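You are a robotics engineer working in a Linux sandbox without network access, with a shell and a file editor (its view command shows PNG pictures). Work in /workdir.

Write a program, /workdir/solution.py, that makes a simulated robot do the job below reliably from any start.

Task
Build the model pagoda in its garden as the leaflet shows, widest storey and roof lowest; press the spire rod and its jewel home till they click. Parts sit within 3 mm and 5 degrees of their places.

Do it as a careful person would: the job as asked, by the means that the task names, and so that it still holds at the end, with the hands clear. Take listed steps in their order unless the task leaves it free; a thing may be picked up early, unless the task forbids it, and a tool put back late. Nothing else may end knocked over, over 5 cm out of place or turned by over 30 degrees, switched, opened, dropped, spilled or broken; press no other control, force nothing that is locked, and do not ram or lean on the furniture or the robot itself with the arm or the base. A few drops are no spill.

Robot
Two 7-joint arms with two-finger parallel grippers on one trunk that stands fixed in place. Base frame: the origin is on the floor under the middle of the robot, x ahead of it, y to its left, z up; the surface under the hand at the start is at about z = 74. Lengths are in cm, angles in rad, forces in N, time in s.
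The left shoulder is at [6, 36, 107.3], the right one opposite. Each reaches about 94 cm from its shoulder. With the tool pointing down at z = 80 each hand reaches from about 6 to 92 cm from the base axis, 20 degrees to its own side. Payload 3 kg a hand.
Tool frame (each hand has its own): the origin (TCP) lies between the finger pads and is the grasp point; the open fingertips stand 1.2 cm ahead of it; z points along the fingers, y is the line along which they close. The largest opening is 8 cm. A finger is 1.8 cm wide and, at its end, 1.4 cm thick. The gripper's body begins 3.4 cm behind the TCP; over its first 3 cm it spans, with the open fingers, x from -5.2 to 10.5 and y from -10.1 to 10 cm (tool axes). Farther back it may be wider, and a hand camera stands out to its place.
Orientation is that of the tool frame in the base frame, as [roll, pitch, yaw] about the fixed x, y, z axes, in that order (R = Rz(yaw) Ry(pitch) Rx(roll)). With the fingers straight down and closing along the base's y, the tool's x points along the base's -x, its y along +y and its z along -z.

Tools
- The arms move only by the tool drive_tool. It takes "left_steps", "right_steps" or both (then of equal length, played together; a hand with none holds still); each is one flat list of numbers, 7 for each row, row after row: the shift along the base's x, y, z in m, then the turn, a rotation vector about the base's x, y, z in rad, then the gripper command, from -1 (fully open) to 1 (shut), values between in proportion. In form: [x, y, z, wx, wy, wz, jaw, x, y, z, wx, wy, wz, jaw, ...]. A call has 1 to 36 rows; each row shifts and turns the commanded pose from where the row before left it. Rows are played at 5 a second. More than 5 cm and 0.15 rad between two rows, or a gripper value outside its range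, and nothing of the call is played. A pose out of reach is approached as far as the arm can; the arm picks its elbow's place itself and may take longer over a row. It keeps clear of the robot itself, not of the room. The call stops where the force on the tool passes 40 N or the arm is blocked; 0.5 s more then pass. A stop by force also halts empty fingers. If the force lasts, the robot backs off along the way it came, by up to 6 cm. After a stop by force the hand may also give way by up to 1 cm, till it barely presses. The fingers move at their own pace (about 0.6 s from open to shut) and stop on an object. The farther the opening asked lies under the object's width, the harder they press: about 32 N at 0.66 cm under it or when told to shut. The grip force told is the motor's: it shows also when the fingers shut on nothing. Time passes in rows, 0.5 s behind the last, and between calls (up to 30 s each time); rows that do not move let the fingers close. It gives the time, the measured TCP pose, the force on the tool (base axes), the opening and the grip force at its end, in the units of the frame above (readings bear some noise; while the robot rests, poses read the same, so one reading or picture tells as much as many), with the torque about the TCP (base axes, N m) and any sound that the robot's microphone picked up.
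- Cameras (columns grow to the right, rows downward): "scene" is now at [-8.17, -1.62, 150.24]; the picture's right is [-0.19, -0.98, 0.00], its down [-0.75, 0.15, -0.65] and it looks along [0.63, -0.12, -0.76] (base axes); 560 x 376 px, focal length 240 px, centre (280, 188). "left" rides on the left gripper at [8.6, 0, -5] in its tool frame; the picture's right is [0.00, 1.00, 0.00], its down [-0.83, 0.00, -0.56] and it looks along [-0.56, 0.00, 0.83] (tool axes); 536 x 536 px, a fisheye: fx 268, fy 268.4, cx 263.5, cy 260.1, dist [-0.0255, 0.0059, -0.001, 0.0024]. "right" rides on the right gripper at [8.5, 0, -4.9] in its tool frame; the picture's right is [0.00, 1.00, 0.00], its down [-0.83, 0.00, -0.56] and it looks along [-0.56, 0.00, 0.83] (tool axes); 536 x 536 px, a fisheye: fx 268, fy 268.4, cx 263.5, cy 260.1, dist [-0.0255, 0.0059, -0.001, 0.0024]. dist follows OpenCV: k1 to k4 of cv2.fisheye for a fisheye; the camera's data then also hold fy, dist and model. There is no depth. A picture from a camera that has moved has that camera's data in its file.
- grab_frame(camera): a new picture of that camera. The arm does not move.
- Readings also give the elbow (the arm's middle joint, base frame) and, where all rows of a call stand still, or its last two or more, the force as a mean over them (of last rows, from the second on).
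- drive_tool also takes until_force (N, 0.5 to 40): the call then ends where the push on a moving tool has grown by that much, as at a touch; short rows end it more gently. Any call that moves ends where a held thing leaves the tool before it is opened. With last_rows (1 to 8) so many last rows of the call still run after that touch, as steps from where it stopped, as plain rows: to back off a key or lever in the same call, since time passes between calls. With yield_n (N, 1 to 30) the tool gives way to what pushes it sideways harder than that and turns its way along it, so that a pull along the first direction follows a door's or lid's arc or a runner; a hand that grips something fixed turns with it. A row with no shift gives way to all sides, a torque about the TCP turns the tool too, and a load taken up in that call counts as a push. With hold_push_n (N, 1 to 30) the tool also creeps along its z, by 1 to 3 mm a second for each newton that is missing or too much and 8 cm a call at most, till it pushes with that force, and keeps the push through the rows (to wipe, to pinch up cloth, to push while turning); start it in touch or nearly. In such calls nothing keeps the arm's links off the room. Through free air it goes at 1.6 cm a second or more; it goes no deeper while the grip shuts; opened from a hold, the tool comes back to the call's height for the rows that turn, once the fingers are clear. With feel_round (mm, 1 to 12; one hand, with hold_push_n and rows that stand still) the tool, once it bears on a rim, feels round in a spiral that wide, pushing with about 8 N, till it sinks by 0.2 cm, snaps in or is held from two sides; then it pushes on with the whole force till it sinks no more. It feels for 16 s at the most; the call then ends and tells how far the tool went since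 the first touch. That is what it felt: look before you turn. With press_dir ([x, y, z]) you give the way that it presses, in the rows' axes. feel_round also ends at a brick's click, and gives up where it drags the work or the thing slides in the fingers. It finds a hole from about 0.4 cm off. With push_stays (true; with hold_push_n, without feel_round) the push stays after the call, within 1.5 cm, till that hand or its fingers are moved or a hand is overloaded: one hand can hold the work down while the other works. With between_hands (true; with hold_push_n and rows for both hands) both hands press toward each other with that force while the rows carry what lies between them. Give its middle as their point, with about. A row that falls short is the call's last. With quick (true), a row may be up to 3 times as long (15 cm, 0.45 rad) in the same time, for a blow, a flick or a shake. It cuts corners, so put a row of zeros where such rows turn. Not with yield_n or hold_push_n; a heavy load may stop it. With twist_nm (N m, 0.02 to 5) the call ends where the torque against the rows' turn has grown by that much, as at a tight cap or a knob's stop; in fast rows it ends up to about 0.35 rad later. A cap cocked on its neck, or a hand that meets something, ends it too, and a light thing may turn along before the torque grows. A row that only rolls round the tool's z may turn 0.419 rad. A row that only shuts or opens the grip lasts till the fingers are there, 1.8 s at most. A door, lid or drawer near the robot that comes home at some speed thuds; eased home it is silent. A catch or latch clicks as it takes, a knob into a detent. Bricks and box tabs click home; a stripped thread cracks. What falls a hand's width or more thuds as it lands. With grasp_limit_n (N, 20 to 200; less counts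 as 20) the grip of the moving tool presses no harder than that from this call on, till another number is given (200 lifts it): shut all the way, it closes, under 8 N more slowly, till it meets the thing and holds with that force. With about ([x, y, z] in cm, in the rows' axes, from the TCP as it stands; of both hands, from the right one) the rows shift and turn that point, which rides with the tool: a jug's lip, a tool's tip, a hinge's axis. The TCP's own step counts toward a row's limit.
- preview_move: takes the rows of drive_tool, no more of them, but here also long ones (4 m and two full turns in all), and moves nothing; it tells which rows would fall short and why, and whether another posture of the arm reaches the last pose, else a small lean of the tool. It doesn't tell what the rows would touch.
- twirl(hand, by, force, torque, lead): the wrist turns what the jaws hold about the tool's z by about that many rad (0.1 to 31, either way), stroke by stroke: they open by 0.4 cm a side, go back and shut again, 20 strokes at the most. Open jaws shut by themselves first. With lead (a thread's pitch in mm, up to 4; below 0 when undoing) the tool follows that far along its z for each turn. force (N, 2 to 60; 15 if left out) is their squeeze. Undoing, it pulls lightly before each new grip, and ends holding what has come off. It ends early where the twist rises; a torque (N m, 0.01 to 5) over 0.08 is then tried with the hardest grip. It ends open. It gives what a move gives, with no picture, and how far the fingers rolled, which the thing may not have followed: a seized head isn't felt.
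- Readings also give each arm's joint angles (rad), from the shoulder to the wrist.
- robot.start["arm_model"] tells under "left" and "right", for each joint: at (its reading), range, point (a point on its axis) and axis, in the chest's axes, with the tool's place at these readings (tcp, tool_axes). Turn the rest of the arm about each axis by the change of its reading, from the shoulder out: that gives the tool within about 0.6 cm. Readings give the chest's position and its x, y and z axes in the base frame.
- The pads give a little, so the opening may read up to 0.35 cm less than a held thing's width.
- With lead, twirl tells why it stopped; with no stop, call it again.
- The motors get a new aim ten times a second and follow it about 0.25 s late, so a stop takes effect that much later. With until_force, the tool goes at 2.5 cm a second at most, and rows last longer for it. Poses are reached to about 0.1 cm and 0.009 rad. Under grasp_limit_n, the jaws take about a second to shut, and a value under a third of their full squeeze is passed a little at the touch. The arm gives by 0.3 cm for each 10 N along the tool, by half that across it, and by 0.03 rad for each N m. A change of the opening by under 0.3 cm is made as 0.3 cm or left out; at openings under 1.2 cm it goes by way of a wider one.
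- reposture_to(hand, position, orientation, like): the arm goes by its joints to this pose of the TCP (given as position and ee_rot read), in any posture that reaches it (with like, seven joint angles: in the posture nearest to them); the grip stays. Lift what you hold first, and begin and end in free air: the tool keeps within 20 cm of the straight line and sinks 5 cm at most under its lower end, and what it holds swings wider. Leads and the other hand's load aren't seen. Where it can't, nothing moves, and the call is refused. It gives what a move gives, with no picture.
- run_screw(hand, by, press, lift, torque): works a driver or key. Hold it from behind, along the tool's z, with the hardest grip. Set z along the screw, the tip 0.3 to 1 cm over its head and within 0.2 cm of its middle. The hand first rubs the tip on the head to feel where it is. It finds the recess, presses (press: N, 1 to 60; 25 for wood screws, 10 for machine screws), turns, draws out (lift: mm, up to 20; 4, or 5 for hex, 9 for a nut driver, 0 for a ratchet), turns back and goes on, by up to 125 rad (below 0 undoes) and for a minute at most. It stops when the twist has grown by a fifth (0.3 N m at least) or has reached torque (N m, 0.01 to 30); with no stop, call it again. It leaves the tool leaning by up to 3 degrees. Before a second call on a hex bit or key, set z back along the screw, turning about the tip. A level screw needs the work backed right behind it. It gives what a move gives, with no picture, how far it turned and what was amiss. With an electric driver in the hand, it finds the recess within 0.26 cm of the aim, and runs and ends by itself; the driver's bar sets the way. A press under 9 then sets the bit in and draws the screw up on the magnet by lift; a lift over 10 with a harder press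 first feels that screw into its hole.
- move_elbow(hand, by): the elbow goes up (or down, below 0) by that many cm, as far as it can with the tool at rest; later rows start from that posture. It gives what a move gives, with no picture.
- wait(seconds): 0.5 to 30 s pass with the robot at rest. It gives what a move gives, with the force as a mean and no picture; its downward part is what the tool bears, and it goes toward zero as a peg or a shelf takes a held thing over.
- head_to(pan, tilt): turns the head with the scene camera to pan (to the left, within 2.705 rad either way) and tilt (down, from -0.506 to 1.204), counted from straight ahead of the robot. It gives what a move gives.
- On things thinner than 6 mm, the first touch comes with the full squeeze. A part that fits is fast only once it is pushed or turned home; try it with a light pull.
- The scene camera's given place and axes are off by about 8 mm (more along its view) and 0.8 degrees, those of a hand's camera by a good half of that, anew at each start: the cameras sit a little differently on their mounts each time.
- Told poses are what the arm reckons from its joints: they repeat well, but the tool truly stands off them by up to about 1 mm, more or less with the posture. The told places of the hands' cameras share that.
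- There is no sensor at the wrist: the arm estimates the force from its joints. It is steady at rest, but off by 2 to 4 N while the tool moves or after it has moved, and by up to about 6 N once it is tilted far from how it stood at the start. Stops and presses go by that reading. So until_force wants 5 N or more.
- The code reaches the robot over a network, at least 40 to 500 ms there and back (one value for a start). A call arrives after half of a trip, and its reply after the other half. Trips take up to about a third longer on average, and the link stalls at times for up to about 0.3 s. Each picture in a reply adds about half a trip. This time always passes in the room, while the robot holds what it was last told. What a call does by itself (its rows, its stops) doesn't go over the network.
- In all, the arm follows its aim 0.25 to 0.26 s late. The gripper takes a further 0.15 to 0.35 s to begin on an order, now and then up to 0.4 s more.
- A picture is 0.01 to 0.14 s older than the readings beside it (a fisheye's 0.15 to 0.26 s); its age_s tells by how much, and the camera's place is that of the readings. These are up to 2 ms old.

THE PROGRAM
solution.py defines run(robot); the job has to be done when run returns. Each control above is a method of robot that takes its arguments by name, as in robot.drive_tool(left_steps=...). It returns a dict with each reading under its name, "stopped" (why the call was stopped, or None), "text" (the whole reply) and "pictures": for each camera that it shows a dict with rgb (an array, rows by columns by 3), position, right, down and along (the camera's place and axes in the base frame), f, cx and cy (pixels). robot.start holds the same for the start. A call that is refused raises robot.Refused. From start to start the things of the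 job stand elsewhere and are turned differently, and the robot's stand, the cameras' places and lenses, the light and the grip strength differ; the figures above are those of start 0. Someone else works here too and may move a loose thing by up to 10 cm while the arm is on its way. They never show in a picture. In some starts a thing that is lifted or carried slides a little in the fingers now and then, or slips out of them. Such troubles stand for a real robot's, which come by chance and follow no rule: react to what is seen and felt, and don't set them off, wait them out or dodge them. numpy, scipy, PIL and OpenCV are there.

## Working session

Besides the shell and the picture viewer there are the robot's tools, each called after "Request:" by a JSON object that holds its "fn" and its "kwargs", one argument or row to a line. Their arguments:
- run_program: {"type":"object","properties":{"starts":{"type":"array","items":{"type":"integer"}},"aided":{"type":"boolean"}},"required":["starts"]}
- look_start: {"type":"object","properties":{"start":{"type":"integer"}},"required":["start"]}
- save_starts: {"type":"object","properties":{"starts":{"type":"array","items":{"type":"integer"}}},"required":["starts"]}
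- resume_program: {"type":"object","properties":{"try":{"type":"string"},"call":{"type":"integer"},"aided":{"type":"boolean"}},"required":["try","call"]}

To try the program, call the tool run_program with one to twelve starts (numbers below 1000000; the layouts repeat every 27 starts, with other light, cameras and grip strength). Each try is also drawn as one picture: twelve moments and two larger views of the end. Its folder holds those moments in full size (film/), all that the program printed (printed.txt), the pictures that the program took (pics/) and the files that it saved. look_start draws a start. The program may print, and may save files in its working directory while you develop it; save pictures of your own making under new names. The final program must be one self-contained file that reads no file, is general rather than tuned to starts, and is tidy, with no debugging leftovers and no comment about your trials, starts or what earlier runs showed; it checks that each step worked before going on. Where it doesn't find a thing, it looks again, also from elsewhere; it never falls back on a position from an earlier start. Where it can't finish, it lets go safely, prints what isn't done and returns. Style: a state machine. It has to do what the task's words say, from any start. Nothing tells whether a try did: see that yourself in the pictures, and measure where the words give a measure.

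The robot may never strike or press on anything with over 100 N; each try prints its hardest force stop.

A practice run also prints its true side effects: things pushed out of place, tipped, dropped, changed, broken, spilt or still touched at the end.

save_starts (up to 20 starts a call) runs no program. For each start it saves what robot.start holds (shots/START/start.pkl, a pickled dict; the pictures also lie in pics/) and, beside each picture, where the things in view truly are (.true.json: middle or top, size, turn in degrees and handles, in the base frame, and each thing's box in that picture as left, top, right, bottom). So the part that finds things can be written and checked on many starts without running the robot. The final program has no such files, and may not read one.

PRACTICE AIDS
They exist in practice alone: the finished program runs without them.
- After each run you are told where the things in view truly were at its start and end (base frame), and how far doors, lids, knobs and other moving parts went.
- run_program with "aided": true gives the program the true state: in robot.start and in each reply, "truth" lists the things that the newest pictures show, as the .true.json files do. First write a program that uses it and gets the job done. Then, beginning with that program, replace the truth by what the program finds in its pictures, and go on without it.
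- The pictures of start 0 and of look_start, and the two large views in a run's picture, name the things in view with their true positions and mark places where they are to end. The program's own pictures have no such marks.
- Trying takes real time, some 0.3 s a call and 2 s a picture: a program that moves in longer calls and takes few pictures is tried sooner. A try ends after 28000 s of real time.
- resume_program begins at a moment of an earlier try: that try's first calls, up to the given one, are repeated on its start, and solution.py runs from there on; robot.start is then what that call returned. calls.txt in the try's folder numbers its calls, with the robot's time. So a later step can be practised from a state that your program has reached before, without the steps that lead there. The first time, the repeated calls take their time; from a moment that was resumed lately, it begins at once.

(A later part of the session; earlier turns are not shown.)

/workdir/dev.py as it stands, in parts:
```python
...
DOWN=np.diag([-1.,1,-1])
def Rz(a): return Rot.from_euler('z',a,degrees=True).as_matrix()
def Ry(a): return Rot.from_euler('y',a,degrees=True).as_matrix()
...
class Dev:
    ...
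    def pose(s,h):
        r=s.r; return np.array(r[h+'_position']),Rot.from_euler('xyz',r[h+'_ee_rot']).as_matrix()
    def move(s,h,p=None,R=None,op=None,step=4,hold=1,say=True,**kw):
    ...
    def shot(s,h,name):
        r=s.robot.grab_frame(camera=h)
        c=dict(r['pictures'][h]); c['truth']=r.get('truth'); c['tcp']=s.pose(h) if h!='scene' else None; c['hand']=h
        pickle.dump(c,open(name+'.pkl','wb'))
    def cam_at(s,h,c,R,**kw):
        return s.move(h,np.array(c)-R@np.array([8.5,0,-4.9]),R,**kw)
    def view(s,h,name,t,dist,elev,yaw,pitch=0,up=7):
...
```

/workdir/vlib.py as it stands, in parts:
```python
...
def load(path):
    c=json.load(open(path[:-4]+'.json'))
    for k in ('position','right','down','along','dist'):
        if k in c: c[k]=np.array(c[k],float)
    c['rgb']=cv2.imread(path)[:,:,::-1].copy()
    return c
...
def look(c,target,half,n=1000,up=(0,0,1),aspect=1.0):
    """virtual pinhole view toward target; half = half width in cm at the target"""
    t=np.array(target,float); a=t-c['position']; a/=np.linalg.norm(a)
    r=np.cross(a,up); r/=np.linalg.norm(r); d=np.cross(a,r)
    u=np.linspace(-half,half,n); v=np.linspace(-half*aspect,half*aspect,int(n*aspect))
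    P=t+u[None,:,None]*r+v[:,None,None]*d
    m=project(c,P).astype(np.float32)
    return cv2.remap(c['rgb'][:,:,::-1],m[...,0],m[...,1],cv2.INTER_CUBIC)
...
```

View /workdir/v/a.png

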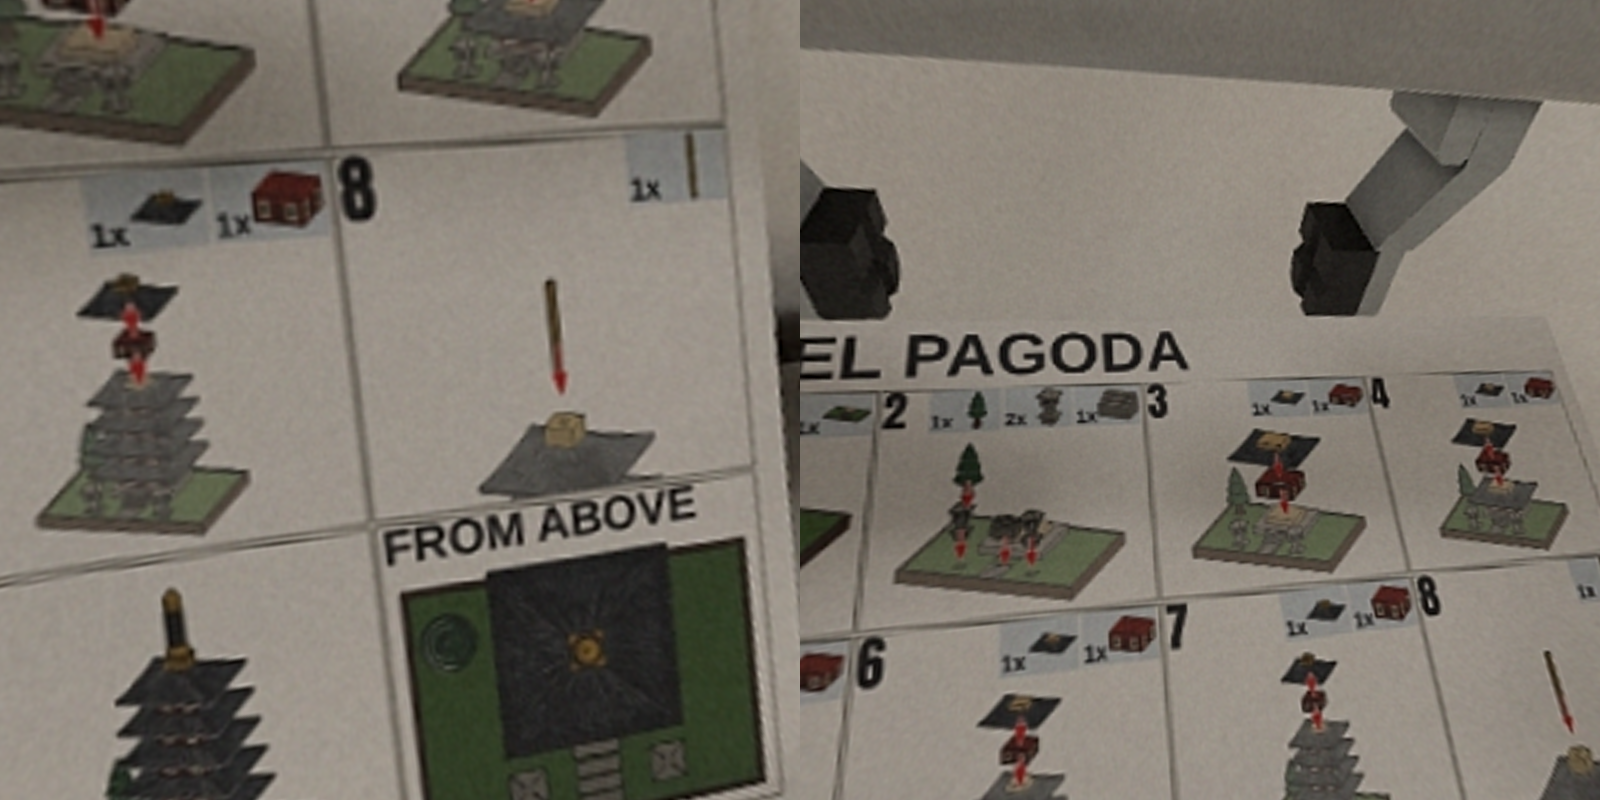

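View /workdir/v/b.png

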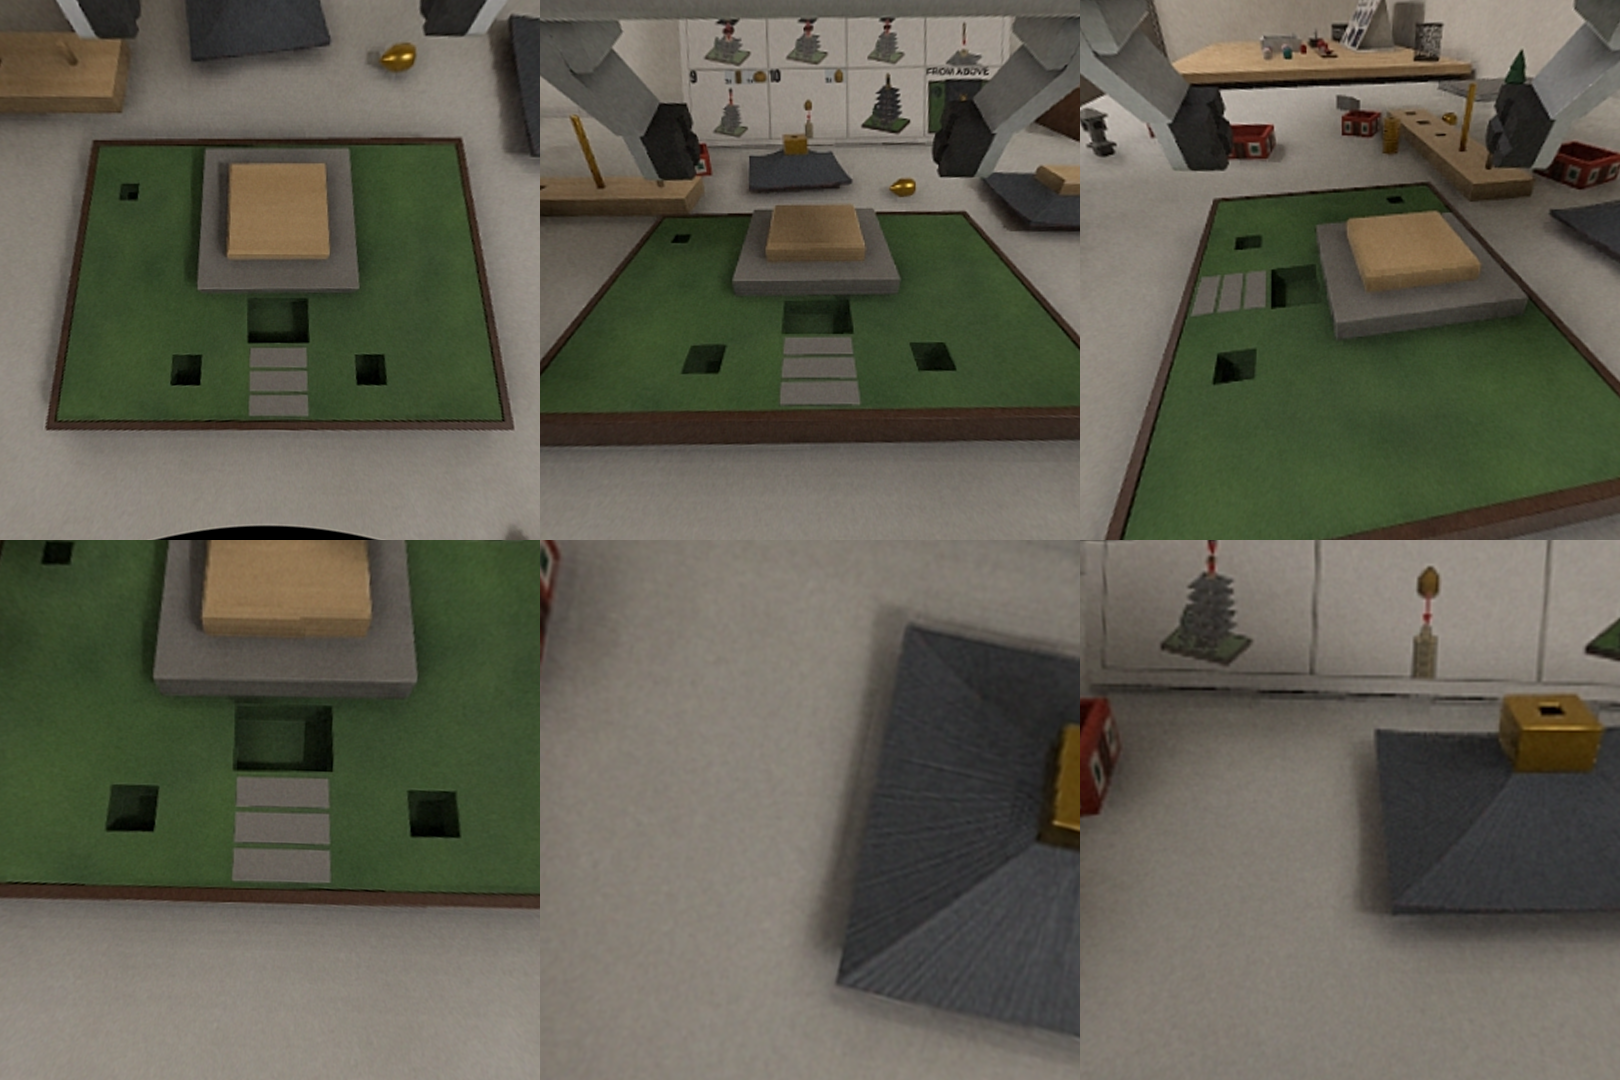

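```bash
cd /workdir; python3 -c "
from vlib import *
L=lambda n: pickle.load(open(f'runs/005_start0/{n}.pkl','rb'))
T=[('lantern_a',[38.1,14.2,76.3],3.2),('lantern_b',[38.1,14.2,76.3],3.2),('stair_a',[67.6,31.2,75],2.8),('stair_b',[67.6,31.2,75],2.8),('stair_c',[67.6,31.2,75],2.8),('ring_a',[68.3,8.8,75.7],2.5),('ring_b',[68.3,8.8,75.7],2.5),('rod_a',[75,4,78],5),('dome_a',[79.3,19.4,74.6],2),('tree_a',[88.1,20,78],5),('jewel_b',[74.5,-22,74.6],2.5),('storey_a',[38,-6.1,75],4.5)]
ims=[look(L(n),t,h,420) for n,t,h in T]
cv2.imwrite('v/b.png',np.vstack([np.hstack(ims[4*i:4*i+4]) for i in range(3)]))
T=[('roof_a',[54.4,-52.7,76],8),('roof_b',[54.4,-52.7,75],8),('storey_b',[38,-6.1,75],5)]
ims=[look(L(n),t,h,560) for n,t,h in T]
cv2.imwrite('v/a.png',np.hstack(ims))
"
```

```text
(no output)
```

View /workdir/v/b.png

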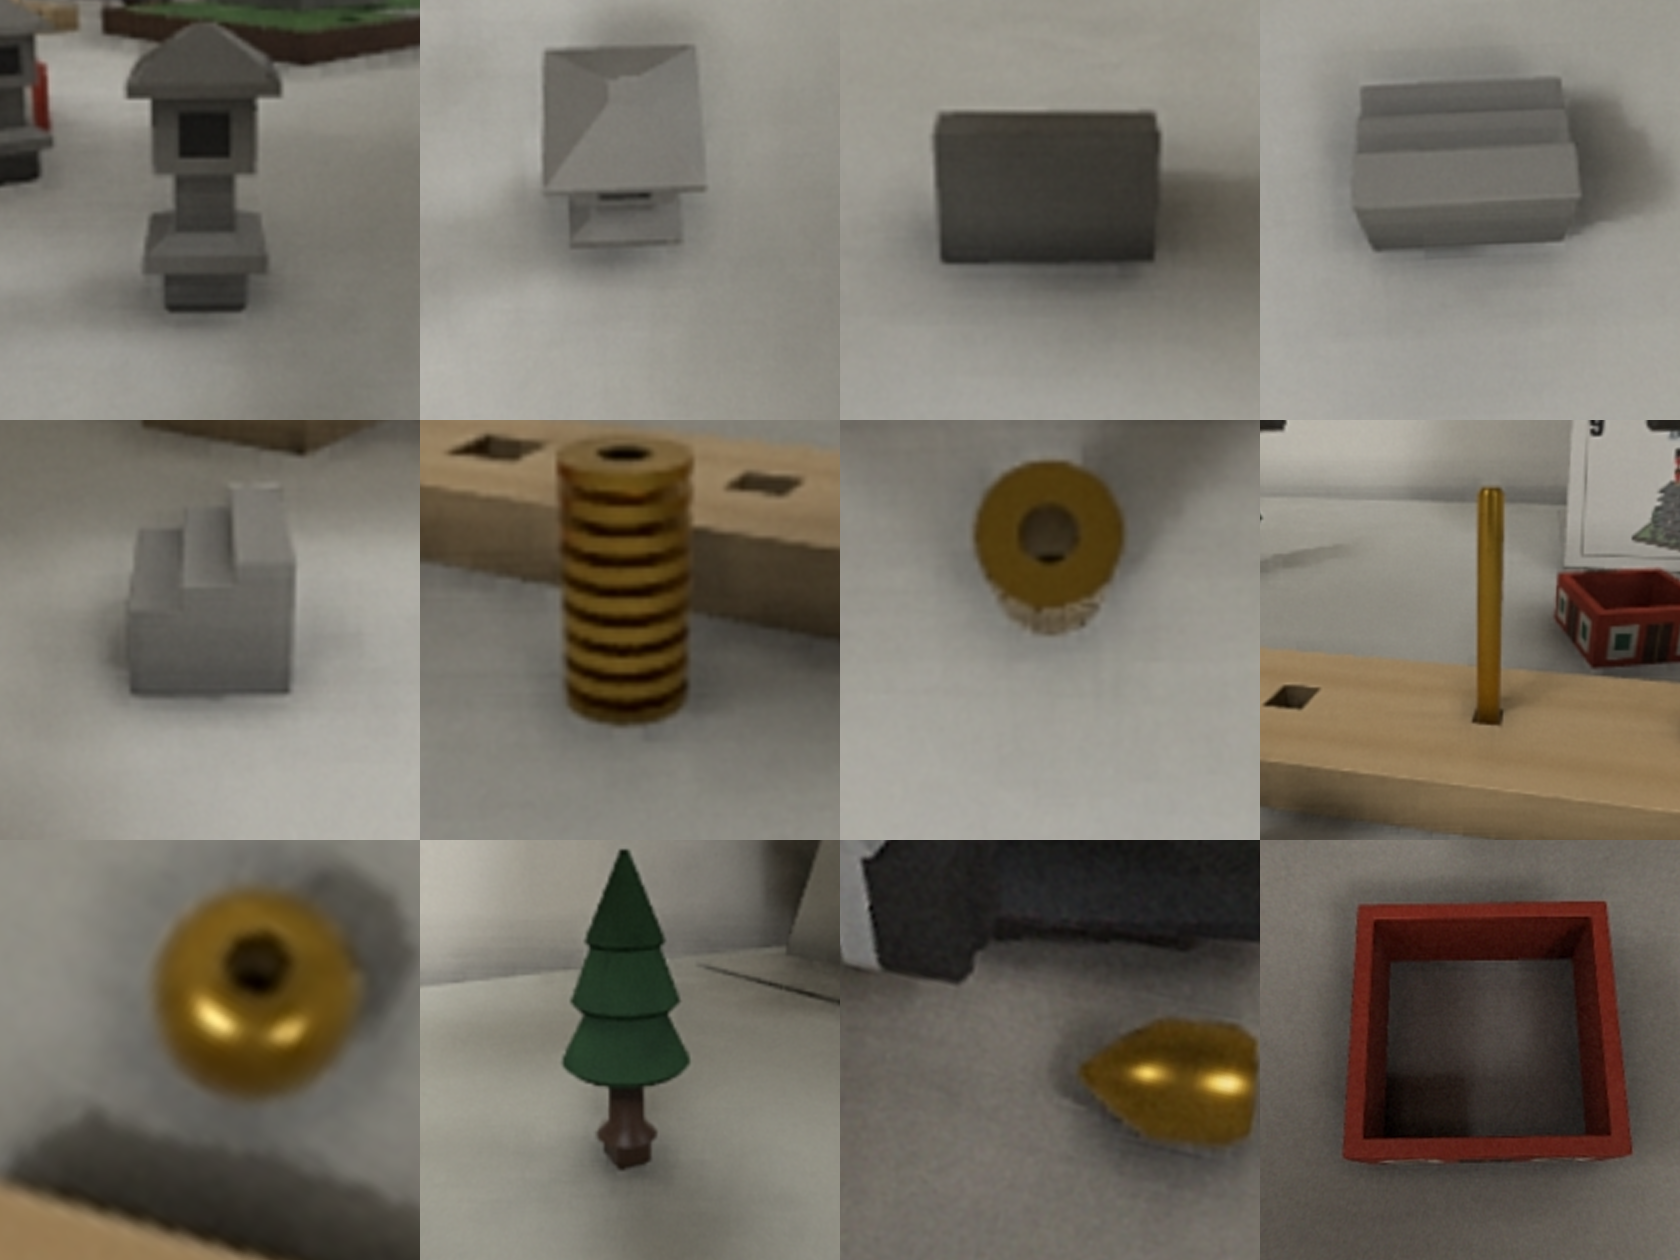

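View /workdir/v/a.png

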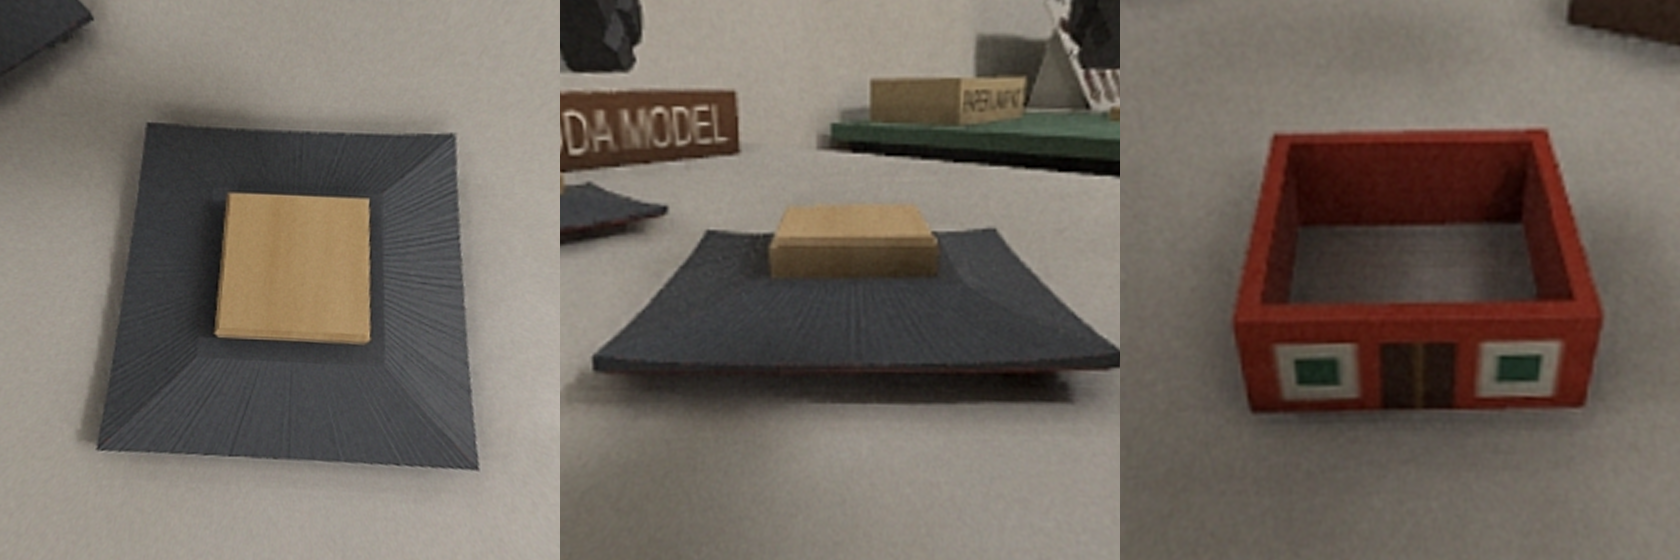

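```bash
cd /workdir; cat dev.py > solution.py; cat >> solution.py <<'E'
def run(robot):
    d=Dev(robot)
    d.move('left',[40,45,105],DOWN)
    # fine motion
    tgt=np.array([60,-15,100.])
    d.move('right',tgt,DOWN,hold=2)
    for i in range(4): d.move('right',tgt,DOWN,hold=1)
    for i in range(3):
        d.r=robot.drive_tool(right_steps=[0,0,0,0,0,0,-1]); print('zero',d.r['right_position'],d.r['right_ee_rot'])
    for i in range(6):
        d.r=robot.drive_tool(right_steps=[0.0003,0,0,0,0,0,-1]); print('x+.03',d.r['right_position'],d.r['right_ee_rot'])
    for i in range(6):
        d.r=robot.drive_tool(right_steps=[0,0,-0.003,0,0,0,-1]); print('z-.3',d.r['right_position'],d.r['right_ee_rot'],d.r['right_force'])
    # calibration views
    k=0
    for h,views in (('right',[(22,70,0,0),(16,70,60,0),(16,70,120,0),(16,70,180,0),(16,70,-70,0),(18,35,20,-25),(16,85,80,25),(13,50,90,0),(13,50,0,0)]),('left',[(22,70,0,0),(18,60,-50,0),(18,50,-110,-15),(18,35,-30,-25),(20,60,30,0)])):
        for dist,el,yaw,pitch in views:
            d.view(h,f'cal_{h}{k}',[61,-14,76],dist,el,yaw,pitch,up=0); k+=1
        if h=='right':
            d.move('right',[55,-20,100],DOWN); d.move('right',[40,-45,105],DOWN)
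    # look at the right gripper with the left camera
    d.move('left',[45,35,105],DOWN)
    d.move('right',[50,-15,100],DOWN)
    R=Rz(-90)@Ry(-56)@DOWN
    d.cam_at('left',[48,18,103],R,hold=2); d.shot('left','grip_side'); pickle.dump(d.pose('right'),open('grip_side_pose.pkl','wb'))
    d.move('right',[50,-15,100],Rz(90)@DOWN,hold=2); d.shot('left','grip_front'); pickle.dump(d.pose('right'),open('grip_front_pose.pkl','wb'))
    d.move('right',[50,-15,100],Rz(-80)@DOWN,op=2,hold=4); d.shot('left','grip_back'); pickle.dump(d.pose('right'),open('grip_back_pose.pkl','wb'))
    d.shot('right','fing2')
    d.move('right',op=0,hold=4); d.shot('right','fing0')
E
```

```text
(no output)
```

Request:
{"fn": "run_program", "kwargs": {
  "starts": [0]
}}

```text
start 0: the program ran to its end; ended at 91 s after 62 calls; force stops 1, the hardest at 46 N; side effects: none; picture: runs/006_start0/film.png
truly, at the start (base frame, cm): widest pagoda storey middle [38.0, -6.1, 75.1], turned -60.0 degrees; widest pagoda roof middle [54.4, -52.7, 75.4], turned 132.0 degrees; wide pagoda storey middle [53.2, 12.2, 75.1], turned 80.0 degrees; wide pagoda roof middle [72.1, -36.2, 75.4], turned -94.0 degrees; middling pagoda storey middle [82.5, -1.4, 75.1], turned -162.0 degrees; middling pagoda roof middle [39.4, -27.3, 75.4], turned 137.0 degrees; narrow pagoda storey middle [43.1, 22.6, 75.1], turned 98.0 degrees; narrow pagoda roof middle [73.4, -50.4, 75.4], turned -96.0 degrees; narrowest pagoda storey middle [66.8, 17.1, 75.1], turned -120.0 degrees; narrowest pagoda roof middle [79.7, -13.4, 76.0], turned -82.0 degrees; model lantern middle [38.1, 14.2, 76.3], turned 138.0 degrees; model lantern middle [46.8, 13.4, 76.3], turned 79.0 degrees; model tree middle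 [88.1, 20.0, 78.1], turned 175.0 degrees; model stair middle [67.6, 31.2, 75.0], turned 125.0 degrees; spire dome middle [79.3, 19.4, 74.6], turned 86.0 degrees; ring stack middle [68.3, 8.8, 75.7], turned 55.0 degrees
truly, at the end (base frame, cm): widest pagoda storey middle [38.0, -6.1, 75.1], turned -60.0 degrees; widest pagoda roof middle [54.4, -52.7, 75.4], turned 132.0 degrees; wide pagoda storey middle [53.2, 12.2, 75.1], turned 80.0 degrees; wide pagoda roof middle [72.1, -36.2, 75.4], turned -94.0 degrees; middling pagoda storey middle [82.5, -1.4, 75.1], turned -162.0 degrees; middling pagoda roof middle [39.4, -27.3, 75.4], turned 137.0 degrees; narrow pagoda storey middle [43.1, 22.6, 75.1], turned 98.0 degrees; narrow pagoda roof middle [73.4, -50.4, 75.4], turned -96.0 degrees; narrowest pagoda storey middle [66.8, 17.1, 75.1], turned -120.0 degrees; narrowest pagoda roof middle [79.7, -13.4, 76.0], turned -82.0 degrees; model lantern middle [38.1, 14.2, 76.3], turned 138.0 degrees; model lantern middle [46.8, 13.4, 76.3], turned 79.0 degrees; model tree middle [88.1, 20.0, 78.1], turned 175.0 degrees; model stair middle [67.6, 31.2, 75.0], turned 125.0 degrees; ring stack middle [68.3, 8.8, 75.7], turned 55.0 degrees; spire rod middle [73.7, 3.2, 77.8], turned -91.0 degrees
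.   -13.86  81.06] -> [61.34, -16.44, 86.18] [-3.14, 0.0, 1.602] F [-0.8, 2.0, 0.8] op 8.01 0.2 None 52.0 {}
move right [ 61.14 -14.    81.06] -> [61.34, -16.44, 86.18] [-3.14, 0.0, 1.602] F [-0.8, 2.0, 0.8] op 8.01 0.0 None 54.0 {}
move right [ 55 -20 100] -> [61.34, -16.44, 86.18] [-3.14, 0.0, 1.602] F [-0.8, 2.0, 0.8] op 8.01 0.1 None 56.0 {}
move right [ 40 -45 105] -> [61.34, -16.44, 86.18] [-3.14, 0.0, 1.602] F [-0.8, 2.0, 0.8] op 8.01 0.0 None 57.3 {}
move left [ 61.98 -14.    91.77] -> [57.65, -2.51, 94.3] [3.138, 0.003, -3.142] F [-0.6, 1.7, -0.2] op 8.01 0.2 None 61.2 {}
move left [ 60.68 -13.62  86.69] -> [57.62, -2.55, 94.22] [-3.141, 0.004, 3.135] F [0.4, 1.5, 1.2] op 8.01 0.0 None 63.0 {}
move left [ 61.72 -12.03  87.26] -> [61.28, -9.2, 89.84] [-3.103, 0.234, 1.675] F [-7.1, 22.8, 20.0] op 8.01 0.1 None 67.2 {}
move left [ 56.7  -11.51  85.48] -> [60.69, -9.52, 89.49] [-3.133, 0.285, 1.842] F [-1.7, 1.4, 3.0] op 8.01 0.2 stopped in row 3 (right hand): the force on the tool passed its limit at 46 N (the readings are from after the stop) (hand on the other arm); the commanded pose is now the measured one 69.4 {'stops so far': '1, the hardest at 46 N', 'stopped in row 3 (right hand)': 'the force on the tool passed its limit at 46 N (the readings are from after the stop) (hand on the other arm); the commanded pose is now the measured one'}
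move left [ 59.7  -14.75  88.42] -> [60.42, -10.07, 89.32] [-3.082, 0.242, 2.265] F [-11.8, 23.7, 5.3] op 8.01 0.0 None 72.1 {'stops so far': '1, the hardest at 46 N'}
move left [ 45  35 105] -> [45.0, 34.32, 104.9] [3.127, -0.028, -3.082] F [-0.5, -0.7, -0.3] op 8.01 0.1 None 76.6 {'stops so far': '1, the hardest at 46 N'}
move right [ 50 -15 100] -> [61.4, -17.72, 84.74] [-3.128, 0.021, 1.607] F [0.4, 1.1, 1.5] op 8.01 0.1 None 77.8 {'stops so far': '1, the hardest at 46 N'}
move left [ 48.     9.18 107.31] -> [47.96, 9.12, 107.29] [-3.14, 0.977, 1.576] F [-1.8, 0.7, -1.7] op 8.01 0.1 None 82.2 {'stops so far': '1, the hardest at 46 N'}
move right [ 50 -15 100] -> [61.4, -17.75, 84.74] [-3.128, 0.021, 1.607] F [-0.6, 2.0, 2.3] op 8.01 0.0 None 84.2 {'stops so far': '1, the hardest at 46 N'}
move right [ 50 -15 100] -> [61.4, -17.75, 84.74] [-3.128, 0.021, 1.607] F [-0.5, 1.9, 2.3] op 1.95 0.0 None 86.6 {'stops so far': '1, the hardest at 46 N'}
move right [ 61.4  -17.75  84.74] -> [61.4, -17.75, 84.74] [-3.128, 0.021, 1.607] F [-0.5, 1.9, 2.3] op 0.0 25.2 None 90.3 {'stops so far': '1, the hardest at 46 N'}
```

```bash
cd /workdir; cut -c1-170 runs/006_start0/printed.txt | head -32
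```

```text
move left [ 40  45 105] -> [39.91, 45.02, 104.98] [-3.14, -0.002, 3.14] F [0.4, 0.1, -1.3] op 8.01 0.1 None 2.4 {}
move right [ 60. -15. 100.] -> [60.03, -15.0, 99.99] [-3.14, 0.0, -3.14] F [0.3, 1.9, 1.3] op 8.01 0.0 None 4.3 {}
move right [ 60. -15. 100.] -> [59.92, -14.99, 100.02] [-3.14, 0.002, -3.14] F [-0.3, 2.1, 1.8] op 8.01 0.1 None 5.8 {}
move right [ 60. -15. 100.] -> [60.03, -15.01, 100.01] [-3.14, 0.002, -3.14] F [-1.3, 1.4, 2.1] op 8.01 0.2 None 7.4 {}
move right [ 60. -15. 100.] -> [60.02, -14.98, 100.03] [3.134, -0.003, 3.136] F [-0.4, 1.3, 1.6] op 8.01 0.0 None 8.7 {}
move right [ 60. -15. 100.] -> [60.03, -15.02, 99.98] [-3.14, 0.002, -3.14] F [-0.4, -0.3, 0.8] op 8.01 0.1 None 10.1 {}
zero [60.03, -15.01, 99.98] [-3.14, 0.002, -3.14]
zero [60.03, -15.01, 99.98] [-3.14, 0.002, -3.14]
zero [60.03, -15.01, 99.98] [-3.14, 0.002, -3.14]
x+.03 [60.03, -15.01, 99.98] [-3.14, 0.002, -3.14]
x+.03 [60.03, -15.01, 99.98] [-3.14, 0.002, -3.14]
x+.03 [60.03, -15.01, 99.98] [-3.14, 0.002, -3.14]
x+.03 [60.13, -15.02, 99.98] [-3.14, 0.002, -3.14]
x+.03 [60.13, -15.02, 99.99] [-3.14, 0.002, -3.14]
x+.03 [60.13, -15.02, 99.99] [-3.14, 0.002, -3.14]
z-.3 [60.13, -15.02, 99.63] [-3.14, 0.002, -3.14] [-1.0, 0.4, 2.3]
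z-.3 [60.13, -15.03, 99.42] [-3.14, 0.002, -3.14] [0.0, 2.4, 1.8]
z-.3 [60.16, -15.04, 99.1] [-3.142, 0.002, -3.14] [0.1, 0.5, 1.3]
z-.3 [60.13, -15.01, 98.74] [-3.14, 0.002, -3.14] [-0.7, 2.3, 2.1]
z-.3 [60.15, -15.03, 98.42] [-3.14, 0.002, -3.14] [0.6, 1.1, 3.2]
z-.3 [60.17, -15.0, 98.15] [-3.142, 0.002, -3.14] [0.2, 2.0, 2.1]
move right [ 61.98 -14.    91.77] -> [61.97, -14.0, 91.78] [-3.142, 0.002, -3.14] F [-0.4, 0.9, 0.7] op 8.01 0.0 None 30.4 {}
move right [ 62.51 -11.38  86.14] -> [62.51, -11.4, 86.07] [-3.14, -0.009, -2.094] F [-0.5, 0.5, 2.4] op 8.01 0.1 None 34.0 {}
move right [ 59.49 -11.38  86.14] -> [59.49, -11.4, 86.17] [-3.142, 0.004, -1.054] F [-0.7, 1.7, 1.1] op 8.01 0.1 None 37.9 {}
move right [ 57.97 -14.    86.14] -> [57.96, -13.95, 86.17] [3.139, 0.002, 0.005] F [0.8, -0.3, 2.1] op 8.01 0.1 None 41.7 {}
move right [ 62.04 -16.85  86.14] -> [61.38, -16.48, 86.22] [-3.14, 0.0, 1.602] F [-0.8, 1.7, 1.3] op 8.01 0.0 None 46.2 {}
move right [ 56.33 -15.7   85.48] -> [61.34, -16.44, 86.18] [-3.14, 0.0, 1.602] F [-0.8, 2.0, 0.8] op 8.01 0.1 None 48.2 {}
move right [61.74 -9.83 83.91] -> [61.34, -16.44, 86.18] [-3.14, 0.0, 1.602] F [-0.7, 2.0, 0.8] op 8.01 0.1 None 50.1 {}
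move right [ 61.   -13.86  81.06] -> [61.34, -16.44, 86.18] [-3.14, 0.0, 1.602] F [-0.8, 2.0, 0.8] op 8.01 0.2 None 52.0 {}
move right [ 61.14 -14.    81.06] -> [61.34, -16.44, 86.18] [-3.14, 0.0, 1.602] F [-0.8, 2.0, 0.8] op 8.01 0.0 None 54.0 {}
move right [ 55 -20 100] -> [61.34, -16.44, 86.18] [-3.14, 0.0, 1.602] F [-0.8, 2.0, 0.8] op 8.01 0.1 None 56.0 {}
move right [ 40 -45 105] -> [61.34, -16.44, 86.18] [-3.14, 0.0, 1.602] F [-0.8, 2.0, 0.8] op 8.01 0.0 None 57.3 {}
```

View /workdir/runs/006_start0/film.png

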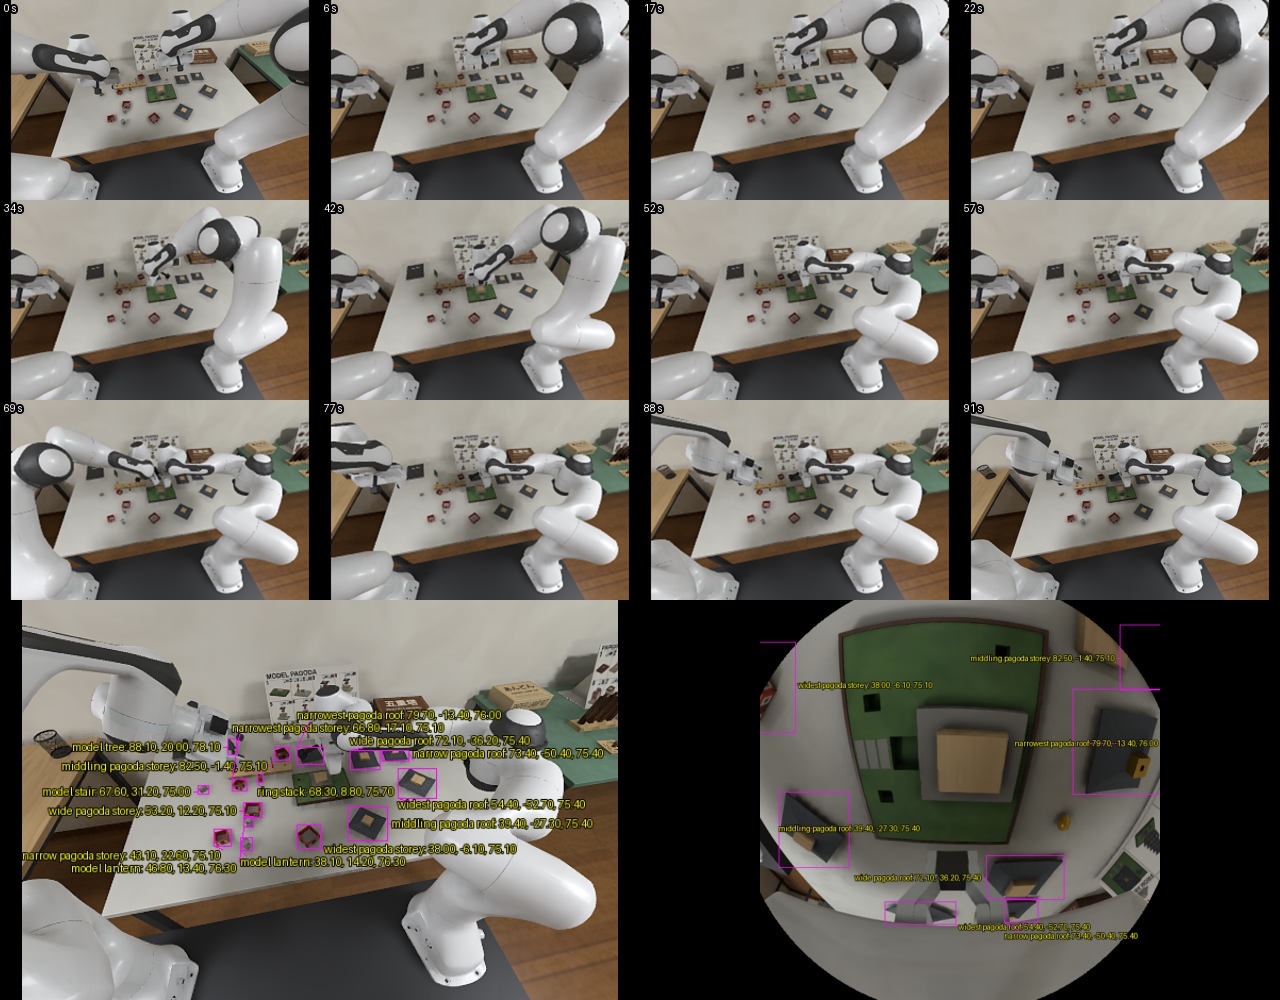

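```bash
cd /workdir; python3 -c "
import pickle,glob,numpy as np
from scipy.spatial.transform import Rotation as Rot
np.set_printoptions(precision=3,suppress=True)
for h in ('right','left'):
    A=[]
    for f in sorted(glob.glob('runs/005_start0/*.pkl')):
        c=pickle.load(open(f,'rb'))
        if c['hand']!=h: continue
        p,R=c['tcp']; C=np.stack([c['right'],c['down'],c['along']],1)
        A.append(np.r_[R.T@(c['position']-p),Rot.from_matrix(R.T@C).as_euler('xyz',degrees=True)])
    A=np.array(A); print(h,len(A),A.mean(0),A.std(0))
    A=[]
    for s in range(27):
        st=pickle.load(open(f'shots/{s}/start.pkl','rb')); c=st['pictures'][h]; m=st['arm_model'][h]
        C=np.stack([c['right'],c['down'],c['along']],1)
        p=np.array(m['tcp'])+[0,0,107.3]; R=np.array(m['tool_axes']).T
        p2=np.array(st[h+'_position']); R2=Rot.from_euler('xyz',st[h+'_ee_rot']).as_matrix()
        A.append(np.r_[R.T@(c['position']-p),Rot.from_matrix(R.T@C).as_euler('xyz',degrees=True),R2.T@(c['position']-p2),Rot.from_matrix(R2.T@C).as_euler('xyz',degrees=True)])
    A=np.array(A); print(h,'start',A.mean(0),'\n',A.std(0))
for k in range(4):
    c=pickle.load(open(f'runs/006_start0/cal_right{k}.pkl','rb')); print(c['position'],c['right'],c['along'],c['age_s'])
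"
```

```text
right 15 [  8.556  -0.027  -4.907 -34.235  -0.028  89.989] [0.025 0.037 0.021 0.042 0.056 0.033]
right start [  8.607  -0.027  -5.054 -34.233  -0.003  90.026   8.6    -0.013  -5.058
 -34.225  -0.008  90.002] 
 [0.061 0.069 0.036 0.046 0.051 0.048 0.056 0.07  0.035 0.051 0.058 0.069]
left 10 [  8.536   0.007  -4.99  -34.247  -0.018  89.988] [0.015 0.024 0.019 0.033 0.044 0.042]
left start [  8.606  -0.013  -5.057 -34.232  -0.002  90.026   8.616   0.005  -5.059
 -34.236  -0.     90.016] 
 [0.057 0.033 0.06  0.05  0.054 0.046 0.059 0.029 0.063 0.061 0.066 0.059]
[ 53.39 -14.09  96.66] [-0.002  1.    -0.001] [ 0.564  0.    -0.826] 0.184
[ 58.18 -18.75  91.02] [-0.865  0.501 -0.002] [ 0.28   0.48  -0.832] 0.165
[ 63.62 -18.84  91.03] [-0.869 -0.494  0.   ] [-0.28   0.492 -0.825] 0.158
[ 66.37 -13.95  91.02] [ 0.005 -1.     0.001] [-0.563 -0.004 -0.826] 0.169
```

```bash
cd /workdir; cat > dev.py <<'E'
import numpy as np, cv2, time, pickle
from scipy.spatial.transform import Rotation as Rot
DOWN=np.diag([-1.,1,-1])
def Rz(a): return Rot.from_euler('z',a,degrees=True).as_matrix()
def Ry(a): return Rot.from_euler('y',a,degrees=True).as_matrix()
def Rx(a): return Rot.from_euler('x',a,degrees=True).as_matrix()
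def TR(yaw,tilt=0,roll=0): return Rz(yaw)@Ry(-tilt)@Rx(roll)@DOWN
CAM=np.array([8.6,0,-5.0])
class Dev:
    def __init__(s,robot):
        s.robot=robot; s.r=robot.start; s.jaw={'left':-1,'right':-1}; s.cmd={}; s.ang={}
        for h in s.jaw:
            s.cmd[h]=s.pose(h); e=Rot.from_matrix(s.cmd[h][1]@DOWN).as_euler('ZYX',degrees=True); s.ang[h]=np.array([e[0],-e[1],e[2]])
            s.jaw[h]=1-s.r[h+'_opening']/4 if s.r[h+'_finger_force']<5 else 1
            s.jaw[h]=float(np.clip(s.jaw[h],-1,1))
    def pose(s,h):
        r=s.r; return np.array(r[h+'_position']),Rot.from_euler('xyz',r[h+'_ee_rot']).as_matrix()
    def move(s,h,p=None,a=None,op=None,step=4,hold=1,say=True,**kw):
        p0,R0=s.cmd[h]; a0=s.ang[h]
        p=p0 if p is None else np.array(p,float)
        a=a0 if a is None else np.r_[a,0,0][:3].astype(float)
        if op is not None: s.jaw[h]=1-op/4
        n=int(max(1,np.ceil(np.linalg.norm(p-p0)/step),np.ceil(np.linalg.norm(a-a0)/7.8)))
        rows=[]; Rp=R0
        for i in range(1,n+1):
            R=TR(*(a0+(a-a0)*i/n)); rows.append(list((p-p0)/n/100)+list(Rot.from_matrix(R@Rp.T).as_rotvec())+[s.jaw[h]]); Rp=R
        rows+=[[0]*6+[s.jaw[h]]]*hold
        t=time.time()
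        while rows:
            r=s.robot.drive_tool(**{h+'_steps':[float(x) for q in rows[:36] for x in q]},**kw); s.r=r; rows=rows[36:]
        s.cmd[h]=(p,Rp); s.ang[h]=a
        if r['stopped']: s.cmd[h]=s.pose(h)
        if say: s.say(h,np.round(p,2),round(time.time()-t,1))
        return r
    def say(s,h,*x):
        r=s.r
        print(h,*x,'->',r[h+'_position'],r[h+'_ee_rot'],'F',r[h+'_force'],'op',r[h+'_opening'],r[h+'_finger_force'],r['stopped'],r['t'],{k:v for k,v in r.items() if not k.startswith(('left_','right_','left j','right j','chest','head','stop')) and k not in('t','text','stopped','truth','pictures')})
    def shot(s,h,name):
        r=s.robot.grab_frame(camera=h)
        c=dict(r['pictures'][h]); c['truth']=r.get('truth'); c['tcp']=s.pose(h) if h!='scene' else None; c['hand']=h; c['cmd']=dict(s.cmd); c['read']={k:v for k,v in s.r.items() if k not in ('pictures','text','truth')}
        pickle.dump(c,open(name+'.pkl','wb')); return c
    def cam_at(s,h,c,a,**kw):
        return s.move(h,np.array(c)-TR(*a)@CAM,a,**kw)
    def view(s,h,name,t,dist,elev,yaw,tilt=0,up=0):
        c=np.array(t)+Rz(yaw)@np.array([-dist*np.cos(np.radians(elev)),0,dist*np.sin(np.radians(elev))])
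        p0,R0=s.cmd[h]; p=c-TR(yaw,tilt)@CAM; z=max(up,p[2])
        if up:
            if p0[2]<z: s.move(h,[p0[0],p0[1],z],say=False,hold=0)
            s.move(h,[p[0],p[1],z],[yaw,tilt],say=False,hold=0)
        s.move(h,p,[yaw,tilt],hold=2); return s.shot(h,name)
E
cat dev.py > solution.py; cat >> solution.py <<'E'
def run(robot):
    d=Dev(robot)
    d.move('left',[40,45,105],[0,0])
    k=0
    for h,views in (('right',[(22,70,0,0),(16,70,60,0),(16,70,120,0),(16,70,180,0),(16,85,80,-25),(13,50,90,0),(13,50,0,0),(18,35,20,25),(16,70,-60,0)]),('left',[(22,70,0,0),(18,60,-50,0),(18,50,-110,15),(18,35,-30,25),(20,60,30,0)])):
        for dist,el,yaw,pitch in views:
            d.view(h,f'cal_{h}{k}',[61,-14,76],dist,el,yaw,pitch); k+=1
        if h=='right':
            d.move('right',[66,-14,82],[0,0]); d.shot(h,'st0')
            for i in range(1,7):
                d.move('right',[66+0.03*i,-14,82],hold=0); print(d.shot(h,f'st{i}')['position'])
            d.move('right',[55,-20,100],[0,0]); d.move('right',[40,-45,105])
    d.move('left',[45,35,105],[0,0])
    d.move('right',[50,-15,100],[0,0])
    d.cam_at('left',[48,16,104],[-90,56],hold=2); d.shot('left','grip_side')
    d.move('right',[50,-10,100],[90,0],hold=2); d.shot('left','grip_front')
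    d.move('right',[50,-10,100],[-80,0],op=2,hold=4); d.shot('left','grip_back')
    d.shot('right','fing2')
    d.move('right',op=0,hold=4); d.shot('right','fing0')
E
```

```text
(no output)
```

Request:
{"fn": "run_program", "kwargs": {
  "starts": [0]
}}

```text
start 0: the program ran to its end; ended at 106 s after 56 calls; force stops 0; side effects: none; picture: runs/007_start0/film.png
truly, at the start (base frame, cm): widest pagoda storey middle [38.0, -6.1, 75.1], turned -60.0 degrees; widest pagoda roof middle [54.4, -52.7, 75.4], turned 132.0 degrees; wide pagoda storey middle [53.2, 12.2, 75.1], turned 80.0 degrees; wide pagoda roof middle [72.1, -36.2, 75.4], turned -94.0 degrees; middling pagoda storey middle [82.5, -1.4, 75.1], turned -162.0 degrees; middling pagoda roof middle [39.4, -27.3, 75.4], turned 137.0 degrees; narrow pagoda storey middle [43.1, 22.6, 75.1], turned 98.0 degrees; narrow pagoda roof middle [73.4, -50.4, 75.4], turned -96.0 degrees; narrowest pagoda storey middle [66.8, 17.1, 75.1], turned -120.0 degrees; narrowest pagoda roof middle [79.7, -13.4, 76.0], turned -82.0 degrees; model lantern middle [38.1, 14.2, 76.3], turned 138.0 degrees; model lantern middle [46.8, 13.4, 76.3], turned 79.0 degrees; model tree middle [88.1, 20.0, 78.1], turned 175.0 degrees; model stair middle [67.6, 31.2, 75.0], turned 125.0 degrees; spire dome middle [79.3, 19.4, 74.6], turned 86.0 degrees; ring stack middle [68.3, 8.8, 75.7], turned 55.0 degrees
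truly, at the end (base frame, cm): widest pagoda storey middle [38.0, -6.1, 75.1], turned -60.0 degrees; widest pagoda roof middle [54.4, -52.7, 75.4], turned 132.0 degrees; wide pagoda storey middle [53.2, 12.2, 75.1], turned 80.0 degrees; wide pagoda roof middle [72.1, -36.2, 75.4], turned -94.0 degrees; middling pagoda storey middle [82.5, -1.4, 75.1], turned -162.0 degrees; middling pagoda roof middle [39.4, -27.3, 75.4], turned 137.0 degrees; narrow pagoda storey middle [43.1, 22.6, 75.1], turned 98.0 degrees; narrow pagoda roof middle [73.4, -50.4, 75.4], turned -96.0 degrees; narrowest pagoda storey middle [66.8, 17.1, 75.1], turned -120.0 degrees; narrowest pagoda roof middle [79.7, -13.4, 76.0], turned -82.0 degrees; model lantern middle [38.1, 14.2, 76.3], turned 138.0 degrees; model lantern middle [46.8, 13.4, 76.3], turned 79.0 degrees; model stair middle [67.6, 31.2, 75.0], turned 125.0 degrees; spire dome middle [79.3, 19.4, 74.6], turned 86.0 degrees; ring stack middle [68.3, 8.8, 75.7], turned 55.0 degrees; spire rod middle [73.7, 3.2, 77.8], turned -91.0 degrees
2.1] op 8.01 0.1 None 39.5 {}
right [ 66.03 -14.    82.  ] 1.0 -> [66.06, -14.06, 82.13] [3.14, -0.003, -3.141] F [-0.5, 1.3, 2.1] op 8.01 0.0 None 41.4 {}
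[ 57.48 -14.06  87.08]
right [ 66.06 -14.    82.  ] 0.9 -> [66.06, -14.04, 82.15] [3.14, -0.001, -3.141] F [-0.5, 1.3, 2.0] op 8.01 0.0 None 43.4 {}
[ 57.48 -14.06  87.08]
right [ 66.09 -14.    82.  ] 0.9 -> [66.16, -14.05, 82.16] [3.14, -0.003, -3.141] F [-0.7, 1.1, 0.8] op 8.01 0.1 None 45.2 {}
[ 57.61 -14.06  87.06]
right [ 66.12 -14.    82.  ] 1.1 -> [66.16, -14.05, 82.17] [3.14, -0.001, -3.141] F [-0.7, 1.1, 0.9] op 8.01 0.0 None 47.2 {}
[ 57.61 -14.06  87.06]
right [ 66.15 -14.    82.  ] 1.1 -> [66.16, -14.05, 82.17] [3.14, -0.001, -3.141] F [-0.7, 1.1, 0.9] op 8.01 0.1 None 49.2 {}
[ 57.61 -14.06  87.06]
right [ 66.18 -14.    82.  ] 0.9 -> [66.24, -14.09, 82.16] [3.14, -0.003, -3.141] F [-0.8, 0.7, 2.5] op 8.01 0.1 None 51.2 {}
[ 57.66 -14.05  87.07]
right [ 55. -20. 100.] 2.2 -> [55.09, -20.05, 100.2] [3.14, 0.0, -3.142] F [0.0, 1.5, 1.4] op 8.01 0.1 None 54.4 {}
right [ 40. -45. 105.] 2.1 -> [39.97, -44.95, 105.08] [3.141, -0.004, -3.142] F [-0.9, 1.0, 1.2] op 8.01 0.0 None 57.3 {}
left [ 62.08 -14.    91.67] 3.3 -> [62.02, -13.92, 91.71] [3.141, 0.0, 3.142] F [0.3, -0.6, -0.2] op 8.01 0.1 None 62.2 {}
left [ 60.74 -13.69  86.59] 2.2 -> [60.79, -13.68, 86.61] [-3.142, 0.0, 2.265] F [0.2, 0.1, 0.4] op 8.01 0.1 None 65.8 {}
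left [ 61.67 -12.15  87.19] 2.2 -> [61.73, -12.18, 87.21] [-3.14, 0.26, 1.223] F [-0.7, -0.2, 0.7] op 8.01 0.2 None 69.6 {}
left [ 56.81 -11.58  85.43] 2.7 -> [56.85, -11.62, 85.39] [-3.138, 0.438, 2.62] F [-2.1, -0.1, 1.5] op 8.01 0.1 None 73.8 {}
left [ 59.79 -14.7   88.32] 2.3 -> [59.85, -14.77, 88.33] [3.14, 0.004, -2.618] F [0.1, 0.2, 0.6] op 8.01 0.1 None 77.7 {}
left [ 45.  35. 105.] 3.0 -> [44.99, 35.0, 104.96] [3.138, 0.005, -3.138] F [0.5, 0.1, -0.3] op 8.01 0.0 None 82.5 {}
right [ 50. -15. 100.] 2.1 -> [49.95, -14.99, 100.07] [3.141, -0.002, -3.142] F [-0.6, 0.3, 2.3] op 8.01 0.0 None 85.7 {}
left [ 48.     7.05 108.33] 3.2 -> [47.92, 6.95, 108.32] [-3.14, 0.983, 1.569] F [-3.5, -0.6, 0.1] op 8.01 0.2 None 89.8 {}
right [ 50. -10. 100.] 2.7 -> [50.04, -9.97, 100.11] [3.136, -0.002, -1.567] F [-2.4, 0.8, 1.8] op 8.01 0.0 None 94.4 {}
right [ 50. -10. 100.] 4.6 -> [50.01, -9.94, 100.08] [3.136, 0.0, 1.744] F [-2.3, 0.3, 0.4] op 1.95 0.1 None 101.4 {}
right [ 50. -10. 100.] 1.6 -> [50.02, -9.94, 100.08] [3.136, 0.0, 1.744] F [-2.3, 0.3, 0.4] op 0.0 24.7 None 105.4 {}
```

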